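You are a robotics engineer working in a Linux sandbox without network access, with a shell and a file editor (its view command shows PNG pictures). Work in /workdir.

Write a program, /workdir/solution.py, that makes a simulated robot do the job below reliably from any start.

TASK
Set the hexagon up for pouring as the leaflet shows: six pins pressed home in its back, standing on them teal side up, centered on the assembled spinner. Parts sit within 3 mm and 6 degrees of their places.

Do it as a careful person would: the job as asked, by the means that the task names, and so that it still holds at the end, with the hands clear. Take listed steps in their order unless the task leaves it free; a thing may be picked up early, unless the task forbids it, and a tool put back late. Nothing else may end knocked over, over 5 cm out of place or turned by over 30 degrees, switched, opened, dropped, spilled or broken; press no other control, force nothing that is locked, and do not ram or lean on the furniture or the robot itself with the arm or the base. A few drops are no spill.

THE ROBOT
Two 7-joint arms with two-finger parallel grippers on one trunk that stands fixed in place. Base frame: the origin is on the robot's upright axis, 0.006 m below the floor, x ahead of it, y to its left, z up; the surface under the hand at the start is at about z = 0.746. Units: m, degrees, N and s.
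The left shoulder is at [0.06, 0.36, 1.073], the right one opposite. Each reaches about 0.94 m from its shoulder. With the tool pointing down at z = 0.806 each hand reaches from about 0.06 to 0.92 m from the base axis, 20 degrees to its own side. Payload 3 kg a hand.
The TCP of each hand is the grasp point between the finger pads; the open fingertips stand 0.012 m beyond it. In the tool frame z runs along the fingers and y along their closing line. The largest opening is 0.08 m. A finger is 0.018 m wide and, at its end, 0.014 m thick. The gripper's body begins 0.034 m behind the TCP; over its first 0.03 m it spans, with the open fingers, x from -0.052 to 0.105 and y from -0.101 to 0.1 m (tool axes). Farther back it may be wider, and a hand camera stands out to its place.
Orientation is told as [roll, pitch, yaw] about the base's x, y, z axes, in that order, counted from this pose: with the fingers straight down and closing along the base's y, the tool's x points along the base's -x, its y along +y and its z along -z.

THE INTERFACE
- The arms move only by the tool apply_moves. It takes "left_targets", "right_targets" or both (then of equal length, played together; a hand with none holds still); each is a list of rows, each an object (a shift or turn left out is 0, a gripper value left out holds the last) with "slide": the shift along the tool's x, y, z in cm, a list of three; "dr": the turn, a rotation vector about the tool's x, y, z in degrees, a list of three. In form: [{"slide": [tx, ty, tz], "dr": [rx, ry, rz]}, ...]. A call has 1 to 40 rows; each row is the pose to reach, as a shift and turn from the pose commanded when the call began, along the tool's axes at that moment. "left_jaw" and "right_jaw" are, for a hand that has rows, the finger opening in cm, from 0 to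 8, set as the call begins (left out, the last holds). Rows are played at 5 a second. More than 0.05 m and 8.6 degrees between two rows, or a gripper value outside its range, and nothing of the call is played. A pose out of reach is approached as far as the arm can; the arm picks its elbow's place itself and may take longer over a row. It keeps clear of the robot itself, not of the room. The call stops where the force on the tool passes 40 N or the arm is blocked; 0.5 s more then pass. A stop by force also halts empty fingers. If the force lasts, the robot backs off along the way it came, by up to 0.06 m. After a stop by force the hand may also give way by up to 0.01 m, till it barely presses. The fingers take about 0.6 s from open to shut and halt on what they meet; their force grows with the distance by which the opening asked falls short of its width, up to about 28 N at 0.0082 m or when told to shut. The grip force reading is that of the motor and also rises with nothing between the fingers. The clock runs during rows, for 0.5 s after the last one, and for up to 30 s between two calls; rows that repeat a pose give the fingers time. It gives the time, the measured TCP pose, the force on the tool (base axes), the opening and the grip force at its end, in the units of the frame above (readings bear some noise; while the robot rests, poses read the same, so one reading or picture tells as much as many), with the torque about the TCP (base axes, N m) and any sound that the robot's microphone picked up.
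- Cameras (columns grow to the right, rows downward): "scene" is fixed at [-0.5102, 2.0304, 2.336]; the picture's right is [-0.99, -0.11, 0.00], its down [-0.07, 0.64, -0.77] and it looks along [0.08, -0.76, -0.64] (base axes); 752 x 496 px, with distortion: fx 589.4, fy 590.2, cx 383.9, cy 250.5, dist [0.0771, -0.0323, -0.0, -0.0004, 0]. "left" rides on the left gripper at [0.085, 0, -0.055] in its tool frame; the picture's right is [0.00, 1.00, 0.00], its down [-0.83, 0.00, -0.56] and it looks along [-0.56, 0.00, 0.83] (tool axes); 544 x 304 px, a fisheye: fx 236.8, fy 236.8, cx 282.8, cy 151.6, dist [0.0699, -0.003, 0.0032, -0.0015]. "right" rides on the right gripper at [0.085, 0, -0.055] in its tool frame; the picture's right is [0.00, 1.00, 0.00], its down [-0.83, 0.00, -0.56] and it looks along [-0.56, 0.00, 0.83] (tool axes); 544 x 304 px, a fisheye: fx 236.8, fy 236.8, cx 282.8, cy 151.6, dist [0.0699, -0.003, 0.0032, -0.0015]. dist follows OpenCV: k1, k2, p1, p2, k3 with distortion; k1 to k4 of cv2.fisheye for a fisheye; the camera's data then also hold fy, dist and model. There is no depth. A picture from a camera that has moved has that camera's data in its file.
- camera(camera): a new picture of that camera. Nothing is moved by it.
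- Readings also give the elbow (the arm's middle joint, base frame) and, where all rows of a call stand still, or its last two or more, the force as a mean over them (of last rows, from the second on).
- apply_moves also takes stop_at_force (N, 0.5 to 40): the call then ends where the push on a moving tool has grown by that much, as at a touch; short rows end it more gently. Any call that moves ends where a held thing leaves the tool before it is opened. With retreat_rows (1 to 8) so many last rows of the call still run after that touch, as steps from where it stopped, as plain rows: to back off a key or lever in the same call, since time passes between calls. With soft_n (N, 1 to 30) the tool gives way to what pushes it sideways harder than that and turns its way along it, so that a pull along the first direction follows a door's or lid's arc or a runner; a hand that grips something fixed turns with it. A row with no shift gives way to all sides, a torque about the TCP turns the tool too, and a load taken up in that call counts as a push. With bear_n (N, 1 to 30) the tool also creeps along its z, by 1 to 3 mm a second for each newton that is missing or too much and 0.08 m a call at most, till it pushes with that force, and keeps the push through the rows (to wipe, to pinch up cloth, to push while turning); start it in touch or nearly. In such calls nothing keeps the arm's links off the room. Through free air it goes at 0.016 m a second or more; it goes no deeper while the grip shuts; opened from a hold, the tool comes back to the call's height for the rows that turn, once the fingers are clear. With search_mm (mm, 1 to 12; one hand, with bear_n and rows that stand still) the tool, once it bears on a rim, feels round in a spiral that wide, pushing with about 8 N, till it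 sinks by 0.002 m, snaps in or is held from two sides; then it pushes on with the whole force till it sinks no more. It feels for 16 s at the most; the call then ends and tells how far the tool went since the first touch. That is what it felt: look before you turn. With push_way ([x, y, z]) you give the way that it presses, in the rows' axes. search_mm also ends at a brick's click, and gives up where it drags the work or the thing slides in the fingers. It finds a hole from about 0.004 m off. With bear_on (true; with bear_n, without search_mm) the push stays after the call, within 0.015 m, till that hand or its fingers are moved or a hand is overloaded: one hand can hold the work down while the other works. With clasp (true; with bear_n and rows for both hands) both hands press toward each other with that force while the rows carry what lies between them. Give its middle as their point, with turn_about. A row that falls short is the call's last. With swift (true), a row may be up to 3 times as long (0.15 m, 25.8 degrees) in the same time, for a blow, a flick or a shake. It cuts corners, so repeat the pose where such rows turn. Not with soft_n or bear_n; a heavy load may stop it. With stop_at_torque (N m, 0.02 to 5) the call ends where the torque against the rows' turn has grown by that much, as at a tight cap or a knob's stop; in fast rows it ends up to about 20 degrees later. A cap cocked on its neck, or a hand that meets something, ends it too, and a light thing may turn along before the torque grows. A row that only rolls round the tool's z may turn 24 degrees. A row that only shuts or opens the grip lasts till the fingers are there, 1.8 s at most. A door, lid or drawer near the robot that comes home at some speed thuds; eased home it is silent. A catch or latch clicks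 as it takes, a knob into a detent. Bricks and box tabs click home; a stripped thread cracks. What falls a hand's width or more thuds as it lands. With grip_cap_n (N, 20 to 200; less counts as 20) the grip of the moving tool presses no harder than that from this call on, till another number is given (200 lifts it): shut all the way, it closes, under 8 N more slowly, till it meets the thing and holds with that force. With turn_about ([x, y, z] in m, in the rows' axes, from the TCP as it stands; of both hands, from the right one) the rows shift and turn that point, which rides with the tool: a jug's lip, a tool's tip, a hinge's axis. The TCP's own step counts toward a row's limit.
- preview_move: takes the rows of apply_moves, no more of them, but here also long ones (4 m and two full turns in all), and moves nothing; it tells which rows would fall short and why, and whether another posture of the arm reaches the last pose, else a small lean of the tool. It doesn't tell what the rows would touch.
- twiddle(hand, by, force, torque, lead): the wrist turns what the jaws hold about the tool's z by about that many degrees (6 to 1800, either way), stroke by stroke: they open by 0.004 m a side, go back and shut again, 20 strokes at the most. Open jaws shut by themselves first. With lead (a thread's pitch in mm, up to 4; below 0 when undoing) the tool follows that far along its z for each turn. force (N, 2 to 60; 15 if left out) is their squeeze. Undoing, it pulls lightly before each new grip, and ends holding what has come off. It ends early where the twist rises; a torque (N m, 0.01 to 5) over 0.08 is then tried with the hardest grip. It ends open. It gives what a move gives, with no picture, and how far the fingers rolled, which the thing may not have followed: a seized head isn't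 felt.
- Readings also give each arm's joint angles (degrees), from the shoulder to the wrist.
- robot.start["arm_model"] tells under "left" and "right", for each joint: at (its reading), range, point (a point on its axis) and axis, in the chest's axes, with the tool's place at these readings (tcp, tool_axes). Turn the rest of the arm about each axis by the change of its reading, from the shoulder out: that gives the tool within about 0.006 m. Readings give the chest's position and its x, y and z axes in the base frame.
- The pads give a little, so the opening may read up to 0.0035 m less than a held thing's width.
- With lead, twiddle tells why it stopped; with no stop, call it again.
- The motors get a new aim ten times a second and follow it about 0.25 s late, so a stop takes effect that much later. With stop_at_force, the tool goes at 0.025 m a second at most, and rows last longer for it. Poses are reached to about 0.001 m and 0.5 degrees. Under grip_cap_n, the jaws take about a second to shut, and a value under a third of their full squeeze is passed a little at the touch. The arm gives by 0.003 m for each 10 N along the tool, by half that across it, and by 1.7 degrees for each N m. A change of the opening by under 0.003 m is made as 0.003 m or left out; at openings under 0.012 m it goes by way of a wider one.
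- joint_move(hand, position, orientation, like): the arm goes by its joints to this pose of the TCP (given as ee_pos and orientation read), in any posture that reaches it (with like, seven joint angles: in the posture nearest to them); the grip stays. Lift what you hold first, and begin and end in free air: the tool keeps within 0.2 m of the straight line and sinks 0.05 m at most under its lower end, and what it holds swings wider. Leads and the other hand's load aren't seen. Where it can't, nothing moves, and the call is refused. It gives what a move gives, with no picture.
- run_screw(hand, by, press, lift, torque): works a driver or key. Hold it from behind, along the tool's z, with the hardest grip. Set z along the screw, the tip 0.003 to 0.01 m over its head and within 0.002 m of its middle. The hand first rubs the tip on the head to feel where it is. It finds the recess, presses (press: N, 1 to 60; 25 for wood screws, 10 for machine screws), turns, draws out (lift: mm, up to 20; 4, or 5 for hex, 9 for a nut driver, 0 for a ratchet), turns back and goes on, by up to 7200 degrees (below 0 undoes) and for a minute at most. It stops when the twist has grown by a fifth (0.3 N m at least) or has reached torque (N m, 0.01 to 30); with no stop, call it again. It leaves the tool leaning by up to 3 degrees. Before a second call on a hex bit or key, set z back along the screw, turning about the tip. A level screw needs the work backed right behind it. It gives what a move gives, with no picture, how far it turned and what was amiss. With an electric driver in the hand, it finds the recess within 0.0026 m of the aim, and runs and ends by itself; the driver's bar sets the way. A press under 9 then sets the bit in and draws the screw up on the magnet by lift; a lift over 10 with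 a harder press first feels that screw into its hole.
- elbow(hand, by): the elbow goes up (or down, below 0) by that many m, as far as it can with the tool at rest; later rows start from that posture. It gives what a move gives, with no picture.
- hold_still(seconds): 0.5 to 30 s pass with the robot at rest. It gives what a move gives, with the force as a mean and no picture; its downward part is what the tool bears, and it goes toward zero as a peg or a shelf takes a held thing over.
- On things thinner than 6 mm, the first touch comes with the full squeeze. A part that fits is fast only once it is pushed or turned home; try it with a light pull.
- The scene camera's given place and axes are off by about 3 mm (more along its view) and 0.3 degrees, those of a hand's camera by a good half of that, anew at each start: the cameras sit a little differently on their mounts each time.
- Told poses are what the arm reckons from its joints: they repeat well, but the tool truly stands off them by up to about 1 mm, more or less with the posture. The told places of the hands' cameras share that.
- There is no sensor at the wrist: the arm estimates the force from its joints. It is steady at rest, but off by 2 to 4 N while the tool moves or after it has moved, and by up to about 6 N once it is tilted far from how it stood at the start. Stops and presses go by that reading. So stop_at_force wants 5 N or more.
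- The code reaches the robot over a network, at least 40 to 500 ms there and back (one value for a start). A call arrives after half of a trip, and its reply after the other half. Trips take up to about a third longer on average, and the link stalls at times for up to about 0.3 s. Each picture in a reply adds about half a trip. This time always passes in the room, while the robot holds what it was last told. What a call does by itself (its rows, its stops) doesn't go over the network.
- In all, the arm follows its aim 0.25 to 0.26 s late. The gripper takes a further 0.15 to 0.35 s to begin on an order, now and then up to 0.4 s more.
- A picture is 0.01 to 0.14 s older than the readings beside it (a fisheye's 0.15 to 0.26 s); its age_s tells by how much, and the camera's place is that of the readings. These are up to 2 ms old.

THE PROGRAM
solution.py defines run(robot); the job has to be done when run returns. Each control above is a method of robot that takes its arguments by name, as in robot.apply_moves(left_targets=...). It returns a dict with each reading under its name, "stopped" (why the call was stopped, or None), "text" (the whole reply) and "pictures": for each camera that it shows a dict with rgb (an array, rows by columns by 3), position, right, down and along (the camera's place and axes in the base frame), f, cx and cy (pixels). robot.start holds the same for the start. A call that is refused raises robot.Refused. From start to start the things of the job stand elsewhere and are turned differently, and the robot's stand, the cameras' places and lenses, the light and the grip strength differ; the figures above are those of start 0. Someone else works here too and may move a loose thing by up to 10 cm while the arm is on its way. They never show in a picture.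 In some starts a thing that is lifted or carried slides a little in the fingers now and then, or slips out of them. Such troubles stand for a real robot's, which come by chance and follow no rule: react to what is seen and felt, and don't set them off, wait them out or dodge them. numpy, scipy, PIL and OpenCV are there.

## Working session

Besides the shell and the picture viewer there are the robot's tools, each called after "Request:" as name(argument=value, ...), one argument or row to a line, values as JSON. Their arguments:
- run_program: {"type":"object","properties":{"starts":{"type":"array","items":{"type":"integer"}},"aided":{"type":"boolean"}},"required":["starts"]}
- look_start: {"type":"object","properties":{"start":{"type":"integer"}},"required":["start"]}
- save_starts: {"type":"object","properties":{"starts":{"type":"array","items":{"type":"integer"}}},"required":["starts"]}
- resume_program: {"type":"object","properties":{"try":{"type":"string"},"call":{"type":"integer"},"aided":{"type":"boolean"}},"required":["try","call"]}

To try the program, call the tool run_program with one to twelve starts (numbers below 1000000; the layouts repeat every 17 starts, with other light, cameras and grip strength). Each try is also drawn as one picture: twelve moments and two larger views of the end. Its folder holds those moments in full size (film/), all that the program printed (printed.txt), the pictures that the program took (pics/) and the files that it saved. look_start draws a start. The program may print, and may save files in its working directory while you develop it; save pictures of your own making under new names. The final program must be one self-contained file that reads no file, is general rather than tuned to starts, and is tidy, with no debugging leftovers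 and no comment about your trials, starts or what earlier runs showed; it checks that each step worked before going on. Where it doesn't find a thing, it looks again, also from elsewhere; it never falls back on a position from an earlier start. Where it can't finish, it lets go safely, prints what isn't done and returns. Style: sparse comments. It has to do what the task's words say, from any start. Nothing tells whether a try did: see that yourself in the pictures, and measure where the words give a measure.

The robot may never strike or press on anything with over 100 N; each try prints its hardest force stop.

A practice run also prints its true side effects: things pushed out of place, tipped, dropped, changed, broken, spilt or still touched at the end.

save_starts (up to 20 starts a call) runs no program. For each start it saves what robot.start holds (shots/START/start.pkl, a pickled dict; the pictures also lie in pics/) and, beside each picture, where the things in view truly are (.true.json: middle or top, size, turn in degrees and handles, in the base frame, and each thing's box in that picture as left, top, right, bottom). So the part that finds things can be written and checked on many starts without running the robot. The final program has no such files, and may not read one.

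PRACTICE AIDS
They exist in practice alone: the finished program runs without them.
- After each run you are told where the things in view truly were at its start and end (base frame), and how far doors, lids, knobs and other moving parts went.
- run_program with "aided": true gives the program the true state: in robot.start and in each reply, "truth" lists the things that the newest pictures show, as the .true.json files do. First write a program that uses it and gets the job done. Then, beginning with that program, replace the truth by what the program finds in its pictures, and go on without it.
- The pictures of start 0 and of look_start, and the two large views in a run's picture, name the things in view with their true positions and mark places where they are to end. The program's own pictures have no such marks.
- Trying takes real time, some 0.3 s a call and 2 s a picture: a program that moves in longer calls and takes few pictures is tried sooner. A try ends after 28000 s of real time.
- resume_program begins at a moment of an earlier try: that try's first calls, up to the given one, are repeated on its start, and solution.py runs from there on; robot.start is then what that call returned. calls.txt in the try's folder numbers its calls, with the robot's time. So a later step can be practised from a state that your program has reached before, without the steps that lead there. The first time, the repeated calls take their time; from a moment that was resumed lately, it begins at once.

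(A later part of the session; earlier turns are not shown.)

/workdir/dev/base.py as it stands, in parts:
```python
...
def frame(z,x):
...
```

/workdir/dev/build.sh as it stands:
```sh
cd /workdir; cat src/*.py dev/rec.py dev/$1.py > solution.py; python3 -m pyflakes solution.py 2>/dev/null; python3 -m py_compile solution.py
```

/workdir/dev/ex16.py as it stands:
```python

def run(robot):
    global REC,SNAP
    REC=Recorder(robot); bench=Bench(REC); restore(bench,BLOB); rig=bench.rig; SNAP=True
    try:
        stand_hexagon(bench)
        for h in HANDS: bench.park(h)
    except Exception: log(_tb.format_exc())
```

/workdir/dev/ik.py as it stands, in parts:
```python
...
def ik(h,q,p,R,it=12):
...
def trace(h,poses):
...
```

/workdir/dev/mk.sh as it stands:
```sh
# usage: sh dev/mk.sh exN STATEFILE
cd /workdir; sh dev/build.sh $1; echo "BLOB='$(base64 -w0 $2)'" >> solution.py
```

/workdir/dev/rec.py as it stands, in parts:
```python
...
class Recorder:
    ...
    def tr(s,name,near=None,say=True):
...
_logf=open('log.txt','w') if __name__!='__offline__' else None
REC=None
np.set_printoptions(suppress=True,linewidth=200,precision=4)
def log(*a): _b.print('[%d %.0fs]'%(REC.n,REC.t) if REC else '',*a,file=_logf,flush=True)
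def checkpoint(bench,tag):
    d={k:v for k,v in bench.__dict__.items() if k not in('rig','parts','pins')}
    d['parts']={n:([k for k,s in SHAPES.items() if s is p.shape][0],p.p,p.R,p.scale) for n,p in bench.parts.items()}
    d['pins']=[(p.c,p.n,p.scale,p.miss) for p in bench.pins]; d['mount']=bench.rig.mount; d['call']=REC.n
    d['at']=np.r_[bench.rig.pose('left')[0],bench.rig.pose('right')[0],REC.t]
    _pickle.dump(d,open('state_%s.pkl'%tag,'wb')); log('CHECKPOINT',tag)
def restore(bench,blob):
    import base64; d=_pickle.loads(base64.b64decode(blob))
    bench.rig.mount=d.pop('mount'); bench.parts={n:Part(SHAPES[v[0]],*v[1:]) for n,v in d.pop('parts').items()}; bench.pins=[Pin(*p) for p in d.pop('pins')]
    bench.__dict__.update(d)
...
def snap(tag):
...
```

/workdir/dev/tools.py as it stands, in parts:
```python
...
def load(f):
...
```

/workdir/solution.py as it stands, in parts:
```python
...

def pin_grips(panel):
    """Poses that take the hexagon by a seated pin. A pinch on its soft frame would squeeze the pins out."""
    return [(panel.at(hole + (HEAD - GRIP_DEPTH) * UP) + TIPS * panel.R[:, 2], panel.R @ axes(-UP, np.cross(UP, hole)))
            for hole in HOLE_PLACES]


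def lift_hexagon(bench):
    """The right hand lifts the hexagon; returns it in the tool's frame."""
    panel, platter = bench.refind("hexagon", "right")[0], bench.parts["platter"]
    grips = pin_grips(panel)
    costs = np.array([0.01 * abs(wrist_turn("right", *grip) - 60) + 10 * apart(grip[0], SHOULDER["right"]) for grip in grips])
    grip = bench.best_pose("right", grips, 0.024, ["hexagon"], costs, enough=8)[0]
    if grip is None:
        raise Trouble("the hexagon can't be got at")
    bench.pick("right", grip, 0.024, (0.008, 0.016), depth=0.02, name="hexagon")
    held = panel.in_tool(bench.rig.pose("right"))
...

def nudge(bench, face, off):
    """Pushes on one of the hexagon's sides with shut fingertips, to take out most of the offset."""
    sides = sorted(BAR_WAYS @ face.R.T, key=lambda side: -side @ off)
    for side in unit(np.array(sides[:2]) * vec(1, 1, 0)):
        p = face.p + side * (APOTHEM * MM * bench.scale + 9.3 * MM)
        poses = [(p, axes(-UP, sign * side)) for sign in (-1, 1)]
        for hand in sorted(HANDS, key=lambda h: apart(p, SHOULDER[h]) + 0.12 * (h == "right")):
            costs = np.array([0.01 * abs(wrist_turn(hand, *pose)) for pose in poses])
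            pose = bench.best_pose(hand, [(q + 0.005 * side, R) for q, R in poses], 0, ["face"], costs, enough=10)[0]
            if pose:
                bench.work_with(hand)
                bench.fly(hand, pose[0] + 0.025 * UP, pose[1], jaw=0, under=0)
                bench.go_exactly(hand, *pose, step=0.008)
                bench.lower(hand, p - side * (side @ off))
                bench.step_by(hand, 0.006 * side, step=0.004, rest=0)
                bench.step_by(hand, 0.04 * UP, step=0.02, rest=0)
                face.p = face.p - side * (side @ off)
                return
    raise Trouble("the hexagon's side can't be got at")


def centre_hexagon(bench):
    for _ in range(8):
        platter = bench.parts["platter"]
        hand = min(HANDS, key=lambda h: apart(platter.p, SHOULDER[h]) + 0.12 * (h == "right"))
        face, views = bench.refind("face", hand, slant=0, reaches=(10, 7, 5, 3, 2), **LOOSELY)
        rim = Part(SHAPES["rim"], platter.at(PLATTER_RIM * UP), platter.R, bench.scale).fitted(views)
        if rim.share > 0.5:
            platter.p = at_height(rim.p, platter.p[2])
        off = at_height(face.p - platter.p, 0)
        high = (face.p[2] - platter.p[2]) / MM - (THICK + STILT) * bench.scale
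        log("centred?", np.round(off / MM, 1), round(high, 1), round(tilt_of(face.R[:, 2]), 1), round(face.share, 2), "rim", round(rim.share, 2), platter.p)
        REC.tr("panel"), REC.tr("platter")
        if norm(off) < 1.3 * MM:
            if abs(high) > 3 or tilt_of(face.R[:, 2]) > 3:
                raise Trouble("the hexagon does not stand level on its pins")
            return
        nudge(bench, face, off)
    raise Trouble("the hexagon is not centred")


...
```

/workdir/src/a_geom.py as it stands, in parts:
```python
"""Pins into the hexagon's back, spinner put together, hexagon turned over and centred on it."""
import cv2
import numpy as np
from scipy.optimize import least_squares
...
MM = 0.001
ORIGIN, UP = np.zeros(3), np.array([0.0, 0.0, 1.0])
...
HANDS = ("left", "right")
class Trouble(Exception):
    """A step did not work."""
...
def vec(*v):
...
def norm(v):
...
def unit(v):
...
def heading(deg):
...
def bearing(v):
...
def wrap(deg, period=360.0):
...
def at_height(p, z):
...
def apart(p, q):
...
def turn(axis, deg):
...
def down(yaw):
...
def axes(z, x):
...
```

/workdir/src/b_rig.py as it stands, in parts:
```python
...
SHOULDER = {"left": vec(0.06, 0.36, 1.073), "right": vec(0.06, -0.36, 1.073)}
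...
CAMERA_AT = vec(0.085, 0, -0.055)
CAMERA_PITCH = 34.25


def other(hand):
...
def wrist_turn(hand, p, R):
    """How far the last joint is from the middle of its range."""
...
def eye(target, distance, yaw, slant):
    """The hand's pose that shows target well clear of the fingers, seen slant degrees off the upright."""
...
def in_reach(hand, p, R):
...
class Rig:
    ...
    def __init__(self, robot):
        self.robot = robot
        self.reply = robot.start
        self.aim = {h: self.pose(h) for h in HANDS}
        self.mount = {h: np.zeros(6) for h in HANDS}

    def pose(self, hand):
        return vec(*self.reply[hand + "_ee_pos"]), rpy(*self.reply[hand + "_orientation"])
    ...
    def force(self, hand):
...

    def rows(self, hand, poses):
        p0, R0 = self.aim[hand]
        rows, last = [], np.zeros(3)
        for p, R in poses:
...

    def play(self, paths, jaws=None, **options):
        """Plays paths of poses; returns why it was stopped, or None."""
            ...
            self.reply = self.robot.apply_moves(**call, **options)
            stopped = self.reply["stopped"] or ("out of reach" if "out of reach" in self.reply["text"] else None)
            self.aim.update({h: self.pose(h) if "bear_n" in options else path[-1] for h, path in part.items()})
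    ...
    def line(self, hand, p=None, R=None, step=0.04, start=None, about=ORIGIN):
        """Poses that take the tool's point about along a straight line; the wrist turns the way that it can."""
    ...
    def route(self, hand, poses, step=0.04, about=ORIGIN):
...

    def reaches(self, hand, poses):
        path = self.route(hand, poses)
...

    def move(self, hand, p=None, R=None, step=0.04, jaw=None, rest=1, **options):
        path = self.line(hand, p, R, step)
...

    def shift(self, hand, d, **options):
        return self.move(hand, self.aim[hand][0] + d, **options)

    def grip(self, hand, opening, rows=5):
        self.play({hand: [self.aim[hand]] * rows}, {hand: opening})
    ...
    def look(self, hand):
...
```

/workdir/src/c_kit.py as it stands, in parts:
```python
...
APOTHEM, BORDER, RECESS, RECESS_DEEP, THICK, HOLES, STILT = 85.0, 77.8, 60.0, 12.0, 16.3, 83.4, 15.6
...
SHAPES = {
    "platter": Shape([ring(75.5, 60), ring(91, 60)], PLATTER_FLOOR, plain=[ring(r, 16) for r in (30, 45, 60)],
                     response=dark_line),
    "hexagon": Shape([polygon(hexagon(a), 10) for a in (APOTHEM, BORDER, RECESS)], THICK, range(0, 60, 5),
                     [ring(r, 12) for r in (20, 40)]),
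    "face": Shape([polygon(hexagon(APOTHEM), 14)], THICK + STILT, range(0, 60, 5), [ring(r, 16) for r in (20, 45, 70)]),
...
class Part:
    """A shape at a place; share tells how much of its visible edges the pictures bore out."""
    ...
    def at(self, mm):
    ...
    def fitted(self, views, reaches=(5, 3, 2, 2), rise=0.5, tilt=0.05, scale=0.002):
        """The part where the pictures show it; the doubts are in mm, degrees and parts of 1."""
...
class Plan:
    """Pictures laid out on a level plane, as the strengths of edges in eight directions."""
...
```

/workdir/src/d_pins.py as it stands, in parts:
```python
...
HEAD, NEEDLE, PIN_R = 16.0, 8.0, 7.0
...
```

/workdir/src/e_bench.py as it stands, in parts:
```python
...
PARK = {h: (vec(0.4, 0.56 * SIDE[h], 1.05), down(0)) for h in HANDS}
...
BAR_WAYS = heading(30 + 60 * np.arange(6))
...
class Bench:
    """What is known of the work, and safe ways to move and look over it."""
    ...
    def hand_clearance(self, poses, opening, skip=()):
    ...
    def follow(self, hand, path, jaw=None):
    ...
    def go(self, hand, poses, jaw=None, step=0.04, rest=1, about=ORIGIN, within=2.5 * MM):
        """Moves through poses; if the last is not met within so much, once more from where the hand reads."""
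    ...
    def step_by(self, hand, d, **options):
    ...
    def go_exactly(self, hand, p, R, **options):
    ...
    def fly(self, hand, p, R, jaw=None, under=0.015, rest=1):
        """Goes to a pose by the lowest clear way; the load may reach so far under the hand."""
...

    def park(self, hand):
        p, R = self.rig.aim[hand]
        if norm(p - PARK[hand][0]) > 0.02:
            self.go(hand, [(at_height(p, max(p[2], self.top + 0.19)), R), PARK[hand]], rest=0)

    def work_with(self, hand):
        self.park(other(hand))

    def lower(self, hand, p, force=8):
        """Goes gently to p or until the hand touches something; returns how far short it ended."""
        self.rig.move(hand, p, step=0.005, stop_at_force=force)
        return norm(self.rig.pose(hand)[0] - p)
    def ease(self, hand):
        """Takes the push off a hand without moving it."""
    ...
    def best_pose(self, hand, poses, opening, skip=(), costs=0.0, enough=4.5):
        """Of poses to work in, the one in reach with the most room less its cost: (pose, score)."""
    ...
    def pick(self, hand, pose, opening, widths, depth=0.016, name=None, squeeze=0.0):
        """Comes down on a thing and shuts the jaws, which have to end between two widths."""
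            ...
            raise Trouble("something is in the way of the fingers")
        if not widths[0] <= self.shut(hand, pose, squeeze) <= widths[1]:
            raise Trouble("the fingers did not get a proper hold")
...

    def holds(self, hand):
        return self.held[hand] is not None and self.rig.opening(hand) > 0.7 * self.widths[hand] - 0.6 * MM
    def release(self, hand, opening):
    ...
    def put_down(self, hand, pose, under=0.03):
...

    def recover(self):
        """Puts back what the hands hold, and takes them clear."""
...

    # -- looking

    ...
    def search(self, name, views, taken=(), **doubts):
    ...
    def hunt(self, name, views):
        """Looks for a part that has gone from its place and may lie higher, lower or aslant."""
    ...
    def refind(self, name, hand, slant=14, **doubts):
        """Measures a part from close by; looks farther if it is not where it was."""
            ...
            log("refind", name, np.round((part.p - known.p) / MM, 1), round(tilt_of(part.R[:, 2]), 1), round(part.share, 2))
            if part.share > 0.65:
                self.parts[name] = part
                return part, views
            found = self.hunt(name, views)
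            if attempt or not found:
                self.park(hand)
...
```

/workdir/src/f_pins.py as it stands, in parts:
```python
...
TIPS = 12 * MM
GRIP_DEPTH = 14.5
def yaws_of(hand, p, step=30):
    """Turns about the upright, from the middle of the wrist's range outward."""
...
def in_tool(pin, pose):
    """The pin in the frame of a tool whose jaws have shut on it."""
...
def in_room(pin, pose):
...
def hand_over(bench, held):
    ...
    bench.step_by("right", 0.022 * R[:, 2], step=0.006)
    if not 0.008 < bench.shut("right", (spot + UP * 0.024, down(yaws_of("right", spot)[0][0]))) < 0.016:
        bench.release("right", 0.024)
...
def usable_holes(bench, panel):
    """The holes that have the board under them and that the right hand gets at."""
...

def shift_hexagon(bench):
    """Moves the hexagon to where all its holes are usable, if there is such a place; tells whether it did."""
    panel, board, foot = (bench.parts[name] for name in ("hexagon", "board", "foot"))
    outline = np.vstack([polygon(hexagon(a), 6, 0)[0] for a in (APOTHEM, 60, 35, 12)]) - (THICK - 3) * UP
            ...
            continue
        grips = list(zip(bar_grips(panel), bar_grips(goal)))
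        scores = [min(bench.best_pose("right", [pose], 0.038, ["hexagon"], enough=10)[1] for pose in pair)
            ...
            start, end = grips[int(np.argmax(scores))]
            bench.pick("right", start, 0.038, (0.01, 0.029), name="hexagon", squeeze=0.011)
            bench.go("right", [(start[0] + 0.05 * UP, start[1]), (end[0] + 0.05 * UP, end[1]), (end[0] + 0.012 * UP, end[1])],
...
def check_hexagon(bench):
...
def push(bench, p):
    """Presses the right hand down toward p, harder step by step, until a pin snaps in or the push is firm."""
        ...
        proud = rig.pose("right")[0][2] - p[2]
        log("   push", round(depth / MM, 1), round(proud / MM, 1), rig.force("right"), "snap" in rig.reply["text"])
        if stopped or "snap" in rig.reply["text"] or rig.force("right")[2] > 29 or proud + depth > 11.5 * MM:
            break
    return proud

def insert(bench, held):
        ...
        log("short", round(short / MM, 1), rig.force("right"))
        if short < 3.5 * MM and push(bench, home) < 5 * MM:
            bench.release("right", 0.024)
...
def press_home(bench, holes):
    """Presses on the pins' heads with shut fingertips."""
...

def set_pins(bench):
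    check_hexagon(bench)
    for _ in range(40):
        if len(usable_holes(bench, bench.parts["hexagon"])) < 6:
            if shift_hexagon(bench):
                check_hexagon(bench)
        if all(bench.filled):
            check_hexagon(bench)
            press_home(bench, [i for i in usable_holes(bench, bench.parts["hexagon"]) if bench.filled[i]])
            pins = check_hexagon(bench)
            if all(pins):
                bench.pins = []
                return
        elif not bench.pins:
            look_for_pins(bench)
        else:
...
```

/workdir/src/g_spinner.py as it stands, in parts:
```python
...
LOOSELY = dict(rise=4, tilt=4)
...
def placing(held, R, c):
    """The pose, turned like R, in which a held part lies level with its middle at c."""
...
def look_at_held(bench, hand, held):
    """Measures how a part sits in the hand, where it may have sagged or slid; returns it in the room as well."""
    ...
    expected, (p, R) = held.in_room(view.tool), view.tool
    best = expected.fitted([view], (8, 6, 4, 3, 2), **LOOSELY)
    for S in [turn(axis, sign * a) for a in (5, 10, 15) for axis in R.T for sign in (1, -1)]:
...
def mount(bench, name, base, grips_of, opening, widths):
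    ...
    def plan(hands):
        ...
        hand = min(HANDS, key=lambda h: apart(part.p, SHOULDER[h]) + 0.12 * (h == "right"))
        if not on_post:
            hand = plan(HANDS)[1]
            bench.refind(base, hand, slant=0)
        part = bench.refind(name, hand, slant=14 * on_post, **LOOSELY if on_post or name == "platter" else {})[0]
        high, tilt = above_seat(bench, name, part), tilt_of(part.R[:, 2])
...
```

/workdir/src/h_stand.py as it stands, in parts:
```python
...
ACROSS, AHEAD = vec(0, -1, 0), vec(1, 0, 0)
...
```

```bash
cd /workdir && python3 dev/show.py runs/024_start18 l19-29 r19-30 | cut -c1-200; ls runs/024_start18/film
```

```text
19 2 [ 0.17  0.03 -0.03] {} [0.51, 0.1057, 0.9272] [89.8, 45.2, 179.9] F [-0.7, -0.5, -0.3] op 0.0499 0.0  
20 5 [0.  0.3 2.5] {} [0.5079, 0.0808, 0.9293] [89.8, 45.2, 179.9] F [-1.3, -2.0, 0.1] op 0.0499 0.2  
21 5 [0. 0. 0.] {'left_jaw': 0.4} [0.5079, 0.0808, 0.9293] [89.8, 45.2, 179.9] F [-1.0, -2.3, -0.4] op 0.0113 22.5  
22 -  {'right_jaw': 2.4} [0.5079, 0.0807, 0.9292] [89.6, 45.2, 179.8] F [-1.2, -2.6, 0.1] op 0.0113 22.8  
23 -  {'seconds': 1} [0.5079, 0.0807, 0.9292] [89.6, 45.2, 179.8] F [-1.2, -2.6, 0.1] op 0.0113 22.6  
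24 -  {'right_jaw': 0.0} [0.5079, 0.0808, 0.9293] [89.7, 45.2, 179.8] F [-1.0, -2.4, 0.3] op 0.0113 22.3  
25 5 [0. 0. 0.] {'left_jaw': 5.0} [0.5079, 0.0808, 0.9292] [89.7, 45.2, 179.8] F [-1.0, -2.7, 0.2] op 0.0505 0.1  
26 2 [ 0.  -0.6  0. ] {} [0.5118, 0.0809, 0.9246] [89.7, 45.2, 179.8] F [-0.8, -1.5, 1.0] op 0.0505 0.0  
27 2 [ 0.04 -0.01  0.03] {} [0.5128, 0.0806, 0.9256] [90.3, 44.9, -179.8] F [-1.7, -0.6, -0.9] op 0.0505 0.2  
28 5 [0. 0. 0.] {'left_jaw': 0.4} [0.5128, 0.0806, 0.9255] [90.3, 44.9, -179.8] F [-1.6, -0.6, -0.9] op 0.0029 0.1  
29 -  {'right_jaw': 2.4} [0.5128, 0.0806, 0.9255] [90.3, 44.9, -179.8] F [-1.6, -0.6, -0.9] op 0.0029 0.0  

19 -  {} [0.4657, -0.0712, 0.9141] [-26.3, 37.2, 140.9] F [-1.2, -0.1, -5.0] op 0.0119 31.7  
20 -  {} [0.4657, -0.0713, 0.9141] [-26.3, 37.2, 140.9] F [-1.0, 0.1, -5.1] op 0.0119 32.3  
21 -  {'left_jaw': 0.4} [0.4656, -0.0712, 0.914] [-26.5, 37.7, 140.9] F [-1.6, 0.0, -3.9] op 0.0119 31.7  
22 5 [0. 0. 0.] {'right_jaw': 2.4} [0.4656, -0.0712, 0.914] [-26.5, 37.7, 140.9] F [-1.5, 0.5, -3.3] op 0.0238 0.0  
23 -  {'seconds': 1} [0.4656, -0.0712, 0.914] [-26.5, 37.7, 140.9] F [-1.4, 0.5, -3.4] op 0.0238 0.0  
24 5 [0. 0. 0.] {'right_jaw': 0.0} [0.4656, -0.0712, 0.914] [-26.5, 37.7, 140.9] F [-1.5, 0.3, -3.6] op 0.0119 31.9  
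25 -  {'left_jaw': 5.0} [0.4657, -0.0712, 0.9139] [-26.6, 37.7, 140.8] F [-1.4, 0.4, -3.7] op 0.0119 32.0  
26 -  {} [0.4657, -0.0712, 0.9139] [-26.6, 37.7, 140.8] F [-0.9, 0.4, -3.2] op 0.0119 32.4  
27 -  {} [0.4657, -0.0712, 0.9139] [-26.6, 37.7, 140.8] F [-0.8, 0.5, -3.3] op 0.0119 32.4  
28 -  {'left_jaw': 0.4} [0.4657, -0.0712, 0.9138] [-26.6, 37.7, 140.8] F [-0.8, 0.4, -3.2] op 0.0119 31.9  
29 5 [0. 0. 0.] {'right_jaw': 2.4} [0.4657, -0.0712, 0.9138] [-26.6, 37.7, 140.8] F [-0.9, 0.3, -3.2] op 0.0238 0.1  
30 -  {'seconds': 1} [0.4657, -0.0712, 0.9138] [-26.6, 37.7, 140.8] F [-0.8, 0.3, -3.2] op 0.0238 0.1  

00_960s.png
01_960s.png
02_1013s.png
03_1013s.png
04_1067s.png
05_1067s.png
06_1124s.png
07_1124s.png
08_1166s.png
09_1166s.png
10_1166s.png
11_1166s.png
```

View /workdir/runs/024_start18/film.png

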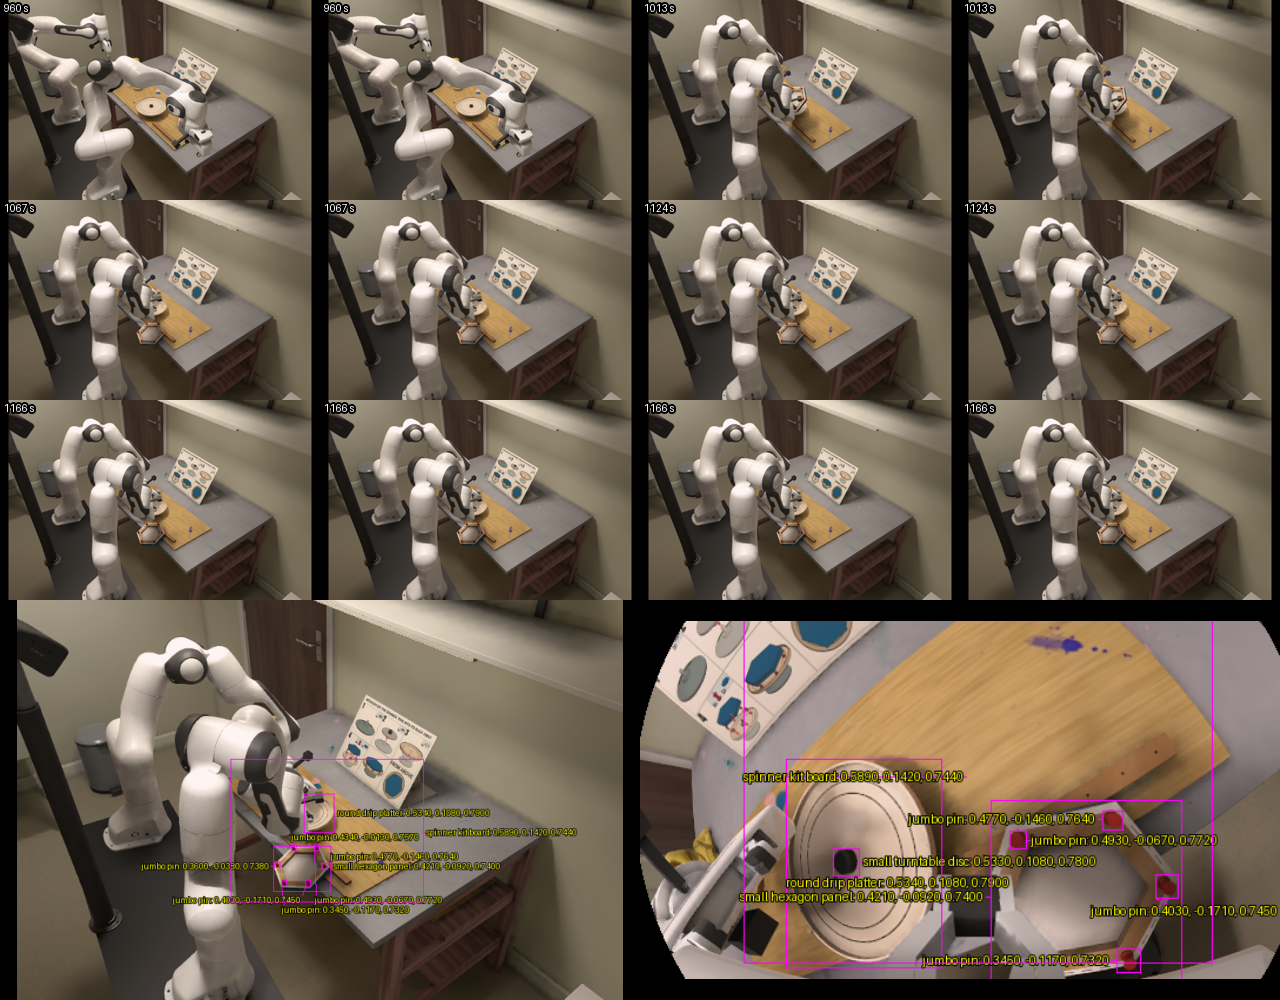

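```bash
cd /workdir && cat > dev/w5.py <<'E'
import pickle,glob,collections
for d in sorted(glob.glob('/workdir/runs/0*')):
    try: f=open(d+'/rec.pkl','rb')
    except: continue
    n=-1; ev=[]; H=collections.Counter()
    while True:
        try: name,kw,r=pickle.load(f)
        except Exception: break
        n+=1
        if isinstance(r,dict):
            s=r.get('stopped') or ''
            if s and 'as much as was asked' not in s: ev.append((n,s[:70]))
            for l in r['text'].split('\n'):
                if l.startswith('heard') and name!='camera':
                    if l.strip()=='heard: snap': H['snap']+=1
                    else: ev.append((n,l))
    print(d[14:],n,dict(H),ev)
E
python3 dev/w5.py | cut -c1-330
cat > dev/w3.py <<'E'
__name__='x'
exec(open('/workdir/dev/ik.py').read())
for x in (0.51,0.55):
 c=vec(x,0,0.935)
 for beta in (45,60):
  lean=turn(ACROSS,beta)
  level=axes(-UP,ACROSS); inside=vec(0,0.083,0.022)
  print(x,beta,level@inside,trace('right',[(c-R@inside,R) for R in (level,lean@level)]))
  pl=c-0.083*ACROSS
  print('   L',trace('left',[(pl,axes(ACROSS,UP)),(pl,lean@axes(ACROSS,AHEAD)),(pl,axes(ACROSS,UP)),(pl,axes(ACROSS,-AHEAD))]))
E
python3 dev/w3.py
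```

```text
009_start0 51 {} []
010_start18 49 {} []
010_start20 49 {} []
010_start26 49 {} []
010_start27 49 {} [(25, 'stopped in row 16 (right hand): the force on the tool passed its limit')]
010_start29 49 {} []
010_start31 48 {} [(29, 'stopped in row 17 (right hand): the force on the tool passed its limit'), (29, 'heard: thud, thud, thud')]
010_start32 49 {} []
010_start33 49 {} []
011_start18 23 {} []
012_start26 64 {} []
012_start33 20 {} []
013_start26 121 {'snap': 2} [(38, 'stopped in row 4 (right hand): the force on the tool passed its limit '), (39, 'stopped in row 1 (right hand): the force on the tool passed its limit ')]
013_start33 119 {'snap': 3} []
014_start19 6 {} []
014_start21 6 {} []
014_start22 6 {} []
014_start23 6 {} []
014_start24 6 {} []
014_start25 6 {} []
014_start28 6 {} []
014_start30 6 {} []
015_start0 261 {} []
016_start0 261 {} []
017_start0 380 {'snap': 3} [(125, 'stopped in row 14 (right hand): the force on the tool passed its limit'), (127, 'stopped in row 4 (right hand): the force on the tool passed its limit '), (173, 'stopped in row 13 (right hand): the force on the tool passed its limit'), (175, 'stopped in row 4 (right hand): the force on the tool
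017_start18 117 {} []
018_start18 15 {} []
019_start0 101 {} [(101, 'stopped in row 7 (left hand): the held thing left the tool; the comman')]
019_start24 154 {} []
020_start0 166 {'snap': 3} []
020_start18 486 {'snap': 6} []
021_start24 23 {'snap': 1} [(2, 'heard: pop, pop, pop')]
022_start18 24 {} []
023_start18 107 {} []
024_start18 94 {} [(29, 'heard: thud')]
0.51 45 [-0.083  0.    -0.022] (23, 0.0, [[15, 25, 21, 104, -11, 53, -49], [30, 7, 8, 127, -76, 27, 12]])
   L (0, 120.2, [[9, 22, 1, 135, 99, 86, 23], [95, 91, -73, 146, 164, 139, -209], [31, 23, -22, 135, 103, 93, 24], [23, 22, -14, 135, 102, 91, -66]])
0.51 60 [-0.083  0.    -0.022] (23, 0.0, [[15, 25, 21, 104, -11, 53, -49], [33, 4, 9, 132, -101, 37, 37]])
   L (24, 0.0, [[9, 22, 1, 135, 99, 86, 23], [7, 22, 2, 135, 98, 86, 53], [7, 22, 2, 135, 98, 85, 23], [7, 22, 2, 135, 98, 86, -67]])
0.55 45 [-0.083  0.    -0.022] (24, 0.0, [[15, 30, 20, 95, -12, 57, -51], [32, 11, 3, 122, -74, 25, 8]])
   L (0, 116.3, [[7, 26, 2, 128, 97, 85, 26], [89, 93, -74, 139, 164, 137, -209], [27, 27, -19, 128, 103, 93, 27], [21, 26, -13, 128, 101, 91, -63]])
0.55 60 [-0.083  0.    -0.022] (24, 0.0, [[15, 30, 20, 95, -12, 57, -51], [36, 8, 3, 126, -102, 34, 36]])
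   L (26, 0.0, [[7, 26, 2, 128, 97, 85, 26], [6, 26, 3, 128, 97, 85, 56], [6, 26, 3, 128, 97, 85, 26], [6, 26, 2, 128, 97, 85, -64]])
```

```bash
cd /workdir && cp -r src /workdir/dev/src_bak1 && python3 - <<'E'
def sub(f,a,b,n=1):
    s=open(f).read(); assert s.count(a)>=1,(f,a); open(f,'w').write(s.replace(a,b) if n==0 else s.replace(a,b,n))
def between(f,a,b,new):
    s=open(f).read(); i=s.index(a); j=s.index(b,i) if b else len(s); open(f,'w').write(s[:i]+new+s[j:])
open('dev/ed.py','w').write('''def sub(f,a,b):
    f='/workdir/src/'+f; s=open(f).read(); assert s.count(a)==1,(f,a,s.count(a)); open(f,'w').write(s.replace(a,b))
def between(f,a,b,new):
    f='/workdir/src/'+f; s=open(f).read(); i=s.index(a); j=s.index(b,i) if b else len(s); open(f,'w').write(s[:i]+new+s[j:])
''')
exec(open('dev/ed.py').read())
f='b_rig.py'
sub(f,'''        self.mount = {h: np.zeros(6) for h in HANDS}
''','''        self.mount = {h: np.zeros(6) for h in HANDS}
        self.snaps = 0
''')
sub(f,'''    def rows(self, hand, poses):''','''    def heard(self, sound):
        return sum(line.count(sound) for line in self.reply["text"].splitlines() if line.startswith("heard"))

    def rows(self, hand, poses):''')
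sub(f,'''            stopped = self.reply["stopped"] or''','''            self.snaps += self.heard("snap") - self.heard("pop")
            stopped = self.reply["stopped"] or''')
between(f,'    def reaches(','    def move(','')
between(f,'    def shift(','    def grip(','''    def unwind(self, hand, p):
        """Takes an arm to p, pointing down, with its shoulder in the middle of its range."""
        try:
            self.reply = self.robot.joint_move(hand=hand, position=p.tolist(), orientation=[0, 0, 0], like=EASY_POSTURE)
        except self.robot.Refused:
            return
        self.aim[hand] = self.pose(hand)

    def wound_up(self, hand):
        return np.abs(vec(*self.reply[hand + "_joint angles"]) - EASY_POSTURE).max() > 55

''')
sub(f,'CAMERA_PITCH = 34.25\n','CAMERA_PITCH = 34.25\nEASY_POSTURE = [-20, -26, -9, 148, -5, 58, -27]\n')

f='e_bench.py'
between(f,'    def park(','    def work_with','''    def park(self, hand):
        p, R = self.rig.aim[hand]
        stopped = None
        if norm(p - PARK[hand][0]) > 0.02:
            stopped = self.rig.play({hand: self.rig.route(hand, [(at_height(p, max(p[2], self.top + 0.19)), R), PARK[hand]])})
        if (stopped or self.rig.wound_up(hand)) and self.rig.pose(hand)[0][2] > self.top + 0.18:
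            self.rig.unwind(hand, PARK[hand][0])
        if norm(self.rig.pose(hand)[0] - PARK[hand][0]) > 0.03:
            raise Trouble(f"the {hand} hand can't get out of the way")

''')
between(f,'        if not widths[0] <= self.shut','    def holds','''        if not widths[0] <= self.shut(hand, lambda: self.put_down(hand, pose), squeeze) <= widths[1]:
            raise Trouble("the fingers did not get a proper hold")

    def shut(self, hand, put_back, squeeze=0.0):
        """Grips; put_back is the way to be rid of the load should something go wrong."""
        self.held[hand], self.widths[hand] = put_back, self.rig.grip(hand, squeeze)
        log("gripped", hand, self.widths[hand])
        return self.widths[hand]

''')
between(f,'    def recover(','    # -- looking','''    def let_go(self, hand):
        self.ease(hand)
        if self.holds(hand):
            self.held[hand]()
        self.held[hand] = None
        if norm(self.rig.aim[hand][0] - PARK[hand][0]) > 0.02:
            self.step_by(hand, -0.04 * self.rig.aim[hand][1][:, 2], step=0.02, rest=0)
        self.park(hand)

    def clear_hands(self):
        """Puts back what the hands hold, and takes them out of the way."""
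        busy = sorted(HANDS, key=self.holds)
        for hand in busy * 3:
            if hand in busy:
                with suppress(Trouble, self.rig.robot.Refused):
                    self.let_go(hand)
                    busy = [h for h in busy if h != hand]

''')
between(f,'            if part.share > 0.65:\n                self.parts[name] = part','            if attempt or not found','''            found = None if part.share > 0.65 else self.hunt(name, views)
            if found and apart(found.p, known.p) < 0.03:
                part = found.fitted(views, **doubts)
            if part.share > 0.65:
                self.parts[name] = part
                return part, views
''')
sub('a_geom.py','import cv2\n','from contextlib import suppress\n\nimport cv2\n')

f='f_pins.py'
sub(f,'''    if not 0.008 < bench.shut("right", (spot + UP * 0.024, down(yaws_of("right", spot)[0][0]))) < 0.016:''',
'''    back = spot + UP * 0.024, down(yaws_of("right", spot)[0][0])
    if not 0.008 < bench.shut("right", lambda: bench.put_down("right", back)) < 0.016:''')
between(f,'def shift_hexagon','    panel, board, foot','''def pin_grips(panel):
    """Poses that take the hexagon by a seated pin. A pinch on its soft frame would squeeze the pins out."""
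    return [(panel.at(hole + (HEAD - GRIP_DEPTH) * UP) + TIPS * panel.R[:, 2], panel.R @ axes(-UP, np.cross(hole, side * UP)))
            for hole in HOLE_PLACES for side in (1, -1)]


BY_BAR = dict(opening=0.038, widths=(0.01, 0.029), squeeze=0.011)
BY_PIN = dict(opening=0.024, widths=(0.008, 0.016), depth=0.02)


def shift_hexagon(bench):
    """Moves the hexagon to where all its holes are usable, if there is such a place; tells whether it did."""
    grips_of, hold = (pin_grips, BY_PIN) if any(bench.filled) else (bar_grips, BY_BAR)
    offered = np.repeat(bench.filled, 2) | (hold is BY_BAR)
''')
between(f,'        grips = list(zip(bar_grips','                  - 0.005','''        grips = [(start, end) for start, end, there in zip(grips_of(panel), grips_of(goal), offered) if there]
        scores = [min(bench.best_pose("right", [pose], hold["opening"], ["hexagon"], enough=10)[1] for pose in pair)
''')
sub(f,'bench.pick("right", start, 0.038, (0.01, 0.029), name="hexagon", squeeze=0.011)','bench.pick("right", start, name="hexagon", **hold)')
between(f,'        log("   push"','    return proud','''        if stopped or rig.heard("snap") or rig.force("right")[2] > 29 or proud + depth > 12.5 * MM:
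            break
    log("   push", round(depth / MM, 1), round(proud / MM, 1), rig.force("right"), rig.heard("snap"))
''')
sub(f,'if short < 3.5 * MM and push(bench, home) < 5 * MM:','if short < 7 * MM and push(bench, home) < 5 * MM:')
between(f,'def set_pins','        elif not bench.pins','''def set_pins(bench):
    check_hexagon(bench)
    for _ in range(30):
        unsure = range(6) if bench.rig.snaps < 6 else ()
        wanted = {i for i in range(6) if not bench.filled[i]} or set(unsure)
        if wanted - set(usable_holes(bench, bench.parts["hexagon"])) and shift_hexagon(bench):
            check_hexagon(bench)
        elif all(bench.filled):
            if unsure:
                check_hexagon(bench)
                press_home(bench, [i for i in usable_holes(bench, bench.parts["hexagon"]) if bench.filled[i]])
            if all(check_hexagon(bench)):
                bench.pins, bench.rig.snaps = [], 6
                return
''')

f='g_spinner.py'
sub(f,'''        if not on_post:
            hand = plan(HANDS)[1]
            bench.refind(base, hand, slant=0)
''','''        if not on_post:
            hand = plan(HANDS)[1]
            bench.refind(base, hand, slant=0)
''')
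E
cat > src/h_stand.py <<'E'


# ---------------------------------------------------------------- standing the hexagon up

ACROSS, AHEAD = vec(0, -1, 0), vec(1, 0, 0)
HANDOVER_LEAN = 55
BITE, FINGER = 0.014, 0.014


def roll(bench, hand, x):
    """Rolls a hand that lies level until its x points that way, with the camera passing over the top."""
    p, R = bench.rig.aim[hand]
    side = np.cross(R[:, 2], UP)
    by = np.degrees(np.arctan2(x @ side, x[2]) - np.arctan2(R[:, 0] @ side, R[2, 0]))
    bench.follow(hand, [(p, turn(R[:, 2], a) @ R) for a in np.linspace(0, by, int(abs(by) / 6) + 2)[1:]])


def lift_hexagon(bench):
    """The right hand lifts the hexagon; returns it in the tool's frame."""
    panel, platter = bench.refind("hexagon", "right")[0], bench.parts["platter"]
    grips = pin_grips(panel)[::2]
    costs = np.array([0.02 * abs(wrist_turn("right", *grip)) + 10 * apart(grip[0], SHOULDER["right"]) for grip in grips])
    grip = bench.best_pose("right", grips, BY_PIN["opening"], ["hexagon"], costs, enough=8)[0]
    if grip is None:
        raise Trouble("the hexagon can't be got at")
    bench.pick("right", grip, name="hexagon", **BY_PIN)
    held = panel.in_tool(bench.rig.pose("right"))
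    # Where the platter overhangs it, it has to come out sideways first.
    out = unit(at_height(panel.p - platter.p, 0)) * max(0.0, 0.216 * bench.scale - apart(panel.p, platter.p))
    steps = [0.006 * UP, 0.006 * UP + out, 0.09 * UP + out] if panel.p[2] < platter.p[2] - 0.02 else [0.07 * UP]
    bench.go("right", [(grip[0] + d, grip[1]) for d in steps], step=0.012, rest=0)
    return held


def turn_over(bench, held):
    """The left hand takes the edge of the hexagon, which hangs from the right one; returns its face in that hand."""
    rig, mm = bench.rig, MM * bench.scale
    middle, lean = vec(0.54, 0, bench.top + 0.19), turn(ACROSS, HANDOVER_LEAN)
    inside, level = held.at(-THICK / 2 * UP), axes(-UP, ACROSS)
    bench.go("right", [(middle - R @ inside, R) for R in (level, lean @ level)], step=0.02, about=inside, rest=2)
    bench.fly("left", middle - 0.16 * ACROSS, axes(ACROSS, UP), 0.05, rest=0)
    roll(bench, "left", lean @ AHEAD)
    back = look_at_held(bench, "right", held)[1]
    way = max(BAR_WAYS @ back.R.T, key=lambda side: side @ ACROSS)
    log("hanging", np.round((back.at(-THICK / 2 * UP) - middle) / MM, 1), np.round(way @ lean, 3), np.round(back.R[:, 2] @ lean, 3))
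    REC.tr("panel"), log(back.at(-THICK / 2 * UP))
    p, R = back.at(-THICK / 2 * UP) - way * (APOTHEM * mm - BITE + TIPS), axes(way, np.cross(back.R[:, 2], way))
    if norm(back.p - middle) > 0.035 or R[:, 0] @ lean @ AHEAD < 0.94:
        raise Trouble("the hexagon hangs askew")
    bench.go_exactly("left", p - 0.025 * way, R, step=0.02)
    if not bench.holds("right") or bench.lower("left", p) > 3 * MM:
        raise Trouble("the left hand can't get at the hexagon's edge")
    face = Part(SHAPES["face"], back.at(-THICK * UP), back.R @ np.diag([1, -1, -1]), bench.scale).in_tool(rig.pose("left"))
    if not 0.007 < bench.shut("left", lambda: set_down(bench, face), squeeze=0.004) < 0.02 or rig.snaps < 6:
        bench.release("left", 0.05)
        raise Trouble("the left hand did not get the hexagon's edge")
    snap("both")
    bench.release("right", BY_PIN["opening"])
    del bench.parts["hexagon"]
    p, R = rig.aim["right"]
    bench.step_by("right", -0.03 * R[:, 2], step=0.01, rest=0)
    bench.go("right", [(p + 0.12 * ACROSS - 0.08 * R[:, 2], R), (middle + 0.22 * ACROSS + 0.14 * UP, down(0))], rest=0)
    roll(bench, "left", -AHEAD)
    snap("rolled")
    return face


def measure_face(bench, face):
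    """Looks with the right hand at how the hexagon sits in the left one."""
    expected, views = face.in_room(bench.rig.pose("left")), []
    for d in (-0.035, 0.025):
        bench.go("right", [eye(expected.p + d * AHEAD, 0.21, 0, 0)], jaw=0.08, rest=2)
        views.append(bench.rig.look("right"))
    bench.park("right")
    guesses = [expected, Plan(views, expected.p[2]).search(expected.shape, bench.scale)]
    seen = max((guess.fitted(views, (10, 7, 5, 3, 2), rise=5, tilt=5) for guess in guesses), key=lambda part: part.share)
    log("face in hand", np.round((seen.p - expected.p) / MM, 1), np.round(seen.R[:, 2], 3), round(wrap(bearing(seen.R[:, 0]), 60), 1), round(seen.share, 2))
    REC.tr("panel"), log(seen.at(-THICK / 2 * UP))
    if seen.share < 0.55 or not bench.holds("left"):
        raise Trouble("the hexagon is not in the left hand")
    return seen.in_tool(bench.rig.pose("left"))


def setting_down(bench, face, way):
    """The left hand's poses: with the far pins on the platter, with the near edge on its lower finger, and clear."""
    platter, mm = bench.parts["platter"], MM * bench.scale
    axis = np.cross(UP, way)
    p, R = placing(face, axes(way, -axis), platter.p + (THICK + STILT) * mm * UP)
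    stood = face.in_room((p, R))
    pivot = platter.p + way * (((stood.at(HOLE_PLACES) - platter.p) @ way).max() + 5.8 * mm)
    near = face.R @ BAR_WAYS[(BAR_WAYS @ face.R[2]).argmin()]
    edge = (APOTHEM * mm + near @ face.p) / near[2]
    contact = vec(0, -0.025 * np.sign(R[2, 1]), edge)
    S, steep = turn(axis, 15), turn(axis, 45) @ R
    drop = (TIPS - edge + FINGER) * np.sqrt(0.5) + 1.5 * MM - STILT * mm
    q = at_height(p + edge * R[:, 2] - 5 * MM * way, platter.p[2] + STILT * mm + max(drop, 0)) - steep @ contact
    log("bite", round((TIPS - edge) / MM, 1), "drop", round(drop / MM, 1))
    return [(pivot + S @ (p - pivot), S @ R), (q, steep), (q - (max(drop, 0) + 1.5 * MM) * way, steep)], contact


def set_down(bench, face):
    """The gripper is too wide to lay the hexagon level: it tips it on to its far pins, then lets it slide off a finger."""
    rig, platter = bench.rig, bench.parts["platter"]

    def room(plan):
        gap = bench.hand_clearance(plan[0], 0.05, ["platter", "disc", "foot", "face"]).min()
        return min(gap, 10) + 100 * all(in_reach("left", *pose) for pose in plan[0])

    ways = heading(bearing(platter.p - SHOULDER["left"]) - vec(50, 35, 65, 20, 80))
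    ((p, R), tipped, clear), contact = max((setting_down(bench, face, way) for way in ways), key=room)
    bench.work_with("left")
    if face.in_room(rig.aim["left"]).R[2, 2] < 0.9:
        roll(bench, "left", -AHEAD)
    bench.go("left", [(p + 0.06 * UP, R)], step=0.02, rest=0)
    bench.go_exactly("left", p + 0.012 * UP, R, step=0.01)
    bench.lower("left", p - 2 * MM * UP)
    bench.parts["face"] = Part(face.shape, platter.p + (THICK + STILT) * MM * bench.scale * UP,
                               face.in_room(placing(face, R, ORIGIN)).R, bench.scale)
    snap("tilted")
    bench.release("left", 0.028)
    rig.grip("left", 0.05)
    snap("50")
    bench.go("left", [tipped], step=0.005, about=contact)
    snap("tipped")
    bench.go("left", [clear], step=0.003)
    bench.step_by("left", -0.04 * clear[1][:, 2], step=0.006, rest=0)
    bench.step_by("left", 0.06 * UP, rest=0)
    snap("away")


E
python3 - <<'E'
s=open('/workdir/dev/src_bak1/h_stand.py').read()
s=s[s.index('def nudge'):].replace('reaches=(10, 7, 5, 3, 2), **LOOSELY','**LOOSELY')
open('/workdir/src/h_stand.py','a').write(s)
E
sh dev/mk.sh ex16 runs/020_start18/state_mount_platter.pkl; sed -i 's/rig=bench.rig; SNAP=True/rig=bench.rig; rig.snaps=6; SNAP=True/' dev/ex16.py; sh dev/mk.sh ex16 runs/020_start18/state_mount_platter.pkl
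python3 - <<'E'
exec(open('/workdir/dev/lib.py').read())
P=Part(SHAPES['hexagon'],ORIGIN,np.eye(3),1)
print(P.in_tool(pin_grips(P)[0]).p, pin_grips(P)[0][1], axes(-UP,ACROSS))
E
```

```text
[0.    0.083 0.013] [[ 0. -1.  0.]
 [-1.  0.  0.]
 [ 0.  0. -1.]] [[ 0. -1. -0.]
 [-1.  0. -0.]
 [ 0.  0. -1.]]
```

Request:
resume_program(
  try="020_start18",
  call=486,
  aided=true,
)

```text
start 18: the program ran to its end; ended at 1116 s after 75 calls; force stops 0; side effects: none; picture: runs/025_start18/film.png
truly, at the start (base frame, m): spinner foot middle [0.532, 0.108, 0.757], turned 16.0 degrees; small turntable disc middle [0.473, 0.274, 0.758], turned -83.0 degrees; round drip platter middle [0.591, 0.434, 0.758], turned -83.0 degrees; small hexagon panel middle [0.735, -0.141, 0.746], turned -8.0 degrees; jumbo pin middle [0.437, -0.032, 0.737], turned 158.0 degrees; jumbo pin middle [0.539, -0.066, 0.744], turned 100.0 degrees; jumbo pin middle [0.473, -0.111, 0.744], turned 143.0 degrees; jumbo pin middle [0.532, -0.136, 0.744], turned 130.0 degrees; jumbo pin middle [0.555, -0.192, 0.744], turned 87.0 degrees; jumbo pin middle [0.504, -0.257, 0.744], turned 26.0 degrees; spinner kit board middle [0.588, 0.142, 0.744], turned -83.0 degrees
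truly, at the end (base frame, m): spinner foot middle [0.533, 0.108, 0.757], turned 16.0 degrees; round drip platter middle [0.534, 0.108, 0.79], turned -82.0 degrees; small hexagon panel middle [0.534, 0.107, 0.811], turned 132.0 degrees; jumbo pin middle [0.456, 0.089, 0.8], turned 50.0 degrees; jumbo pin middle [0.51, 0.03, 0.8], turned 61.0 degrees; jumbo pin middle [0.589, 0.047, 0.8], turned 75.0 degrees; rumpled yellow t-shirt middle [0.698, 0.709, 0.766], its own corners (two of the hem, then the upper outer ends) [[0.69, 0.788, 0.732], [0.709, 0.717, 0.732], [0.612, 0.651, 0.731], [0.775, 0.773, 0.731]], the middle of its top edge [0.696, 0.626, 0.735], 19% lying open
```

```bash
cd /workdir && cat runs/025_start18/log.txt | cut -c1-220
```

```text
[5 974s] refind platter [-0.   0.1 -0.1] 0.1 1.0
[12 995s] refind hexagon [-0.3 -0.   0.1] 0.1 0.97
[14 998s] last look hexagon [0.1 0.8 1.2] 0.96
[18 1005s] gripped right 0.0116
[23 1022s] in hand [-1.4 -0.2  1.6] 55.6 0.82 0.0116
[23 1022s] hanging [-1.2  0.1  2.3] [ 0.004 -1.     0.001] [-0.01   0.001  1.   ]
[23 1022s]    TRUTH panel [0.539, 0.0, 0.929] 72.0 55 [0.826, 1.032]
[23 1022s] [0.5388 0.0001 0.9292]
[27 1030s] gripped left 0.0113
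[29 1030s] SNAP both [([0.54, 0.0, 0.929], 72.0, 56), ([0.534, 0.108, 0.79], -82.0, 0)] 81/55 81/56 81/56 82/56 81/56 82/56
[36 1047s] SNAP rolled [([0.539, 0.0, 0.928], 121.0, 180), ([0.534, 0.108, 0.79], -82.0, 0)] 82/180 81/180 81/180 82/180 81/180 82/180
[41 1058s] face in hand [-2.3  1.2 -1.6] [-0.005 -0.01   1.   ] 0.7 0.92
[41 1058s]    TRUTH panel [0.539, 0.0, 0.928] 121.0 180 [0.92, 0.937]
[41 1058s] [0.5366 0.0016 0.9258]
[41 1058s] bite 15.5 drop 7.2
[41 1058s] bite 15.5 drop 7.2
[41 1058s] bite 15.5 drop 7.2
[41 1058s] bite 15.5 drop 7.2
[41 1058s] bite 15.5 drop 7.2
[47 1065s] SNAP tilted [([0.538, 0.098, 0.83], 133.0, 165), ([0.534, 0.108, 0.79], -82.0, 0)] 81/165 82/165 81/165 81/165
[52 1072s] SNAP 50 [([0.538, 0.102, 0.822], 133.0, 172), ([0.534, 0.108, 0.79], -82.0, 0)] 81/172 81/172 82/172
[55 1078s] SNAP tipped [([0.537, 0.106, 0.811], 132.0, 180), ([0.534, 0.108, 0.79], -82.0, 0)] 82/180 81/180
[60 1084s] SNAP away [([0.537, 0.106, 0.811], 132.0, 180), ([0.534, 0.108, 0.79], -82.0, 0)] 
[64 1093s] refind face [ 2.6 -1.6 -1.5] 0.4 0.95
[64 1093s] centred? [ 2.5 -1.7  0. ] -1.5 0.4 0.95 rim 0.99 [0.5339 0.1074 0.7881]
[64 1093s]    TRUTH panel [0.537, 0.106, 0.811] 132.0 180 [0.803, 0.819]
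[64 1093s]    TRUTH platter [0.534, 0.108, 0.79] -82.0 0 [0.784, 0.796]
[74 1112s] refind face [ 0.2 -0.3 -0.2] 0.3 0.95
[74 1112s] centred? [ 0.3 -1.2  0. ] -1.7 0.3 0.95 rim 1.0 [0.5336 0.1074 0.7881]
[74 1112s]    TRUTH panel [0.534, 0.107, 0.811] 132.0 180 [0.803, 0.819]
[74 1112s]    TRUTH platter [0.534, 0.108, 0.79] -82.0 0 [0.784, 0.796]
```

```bash
cd /workdir && cat > src/i_run.py <<'E'


# ---------------------------------------------------------------- the job

STEPS = {Bench.survey: "finding the parts", set_pins: "pressing the six pins home",
         mount_disc: "setting the disc on the foot", mount_platter: "setting the platter on the disc",
         stand_hexagon: "standing the hexagon on the platter's middle"}


def run(robot):
    bench, todo, patience = Bench(robot), list(STEPS), 8
    while todo and patience:
        try:
            todo[0](bench)
            checkpoint(bench, todo[0].__name__)
            todo.pop(0)
        except (Trouble, robot.Refused) as trouble:
            print(f"While {STEPS[todo[0]]}: {trouble}")
            log("TROUBLE", trouble)
            patience -= 1
            bench.clear_hands()
            checkpoint(bench, f"trouble{patience}")
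    bench.clear_hands()
    if todo:
        print("Not done: " + "; ".join(STEPS[step] for step in todo))
E
cat > dev/full.py <<'E'

_run=run
def run(robot):
    global REC
    REC=Recorder(robot)
    try: _run(REC)
    except Exception: log(_tb.format_exc())
    log('END')
E
python3 - <<'E'
s=open('/workdir/dev/rec.py').read()
s=s.replace("if k not in('rig','parts','pins')}","if k not in('rig','parts','pins','held')}; d['snaps']=bench.rig.snaps")
s=s.replace("bench.rig.mount=d.pop('mount');","bench.rig.mount=d.pop('mount'); bench.rig.snaps=d.pop('snaps',6);")
s=s.replace("            s.n+=1\n","            s.n+=1\n            if s.n>LIMIT: raise RuntimeError('call limit')\n").replace("REC=None\n","REC=None\nLIMIT=800\n")
open('/workdir/dev/rec.py','w').write(s)
exec(open('/workdir/dev/ed.py').read())
sub('h_stand.py','''    log("bite", round((TIPS - edge) / MM, 1), "drop", round(drop / MM, 1))\n''','')
E
sh dev/build.sh full
```

```text
(no output)
```

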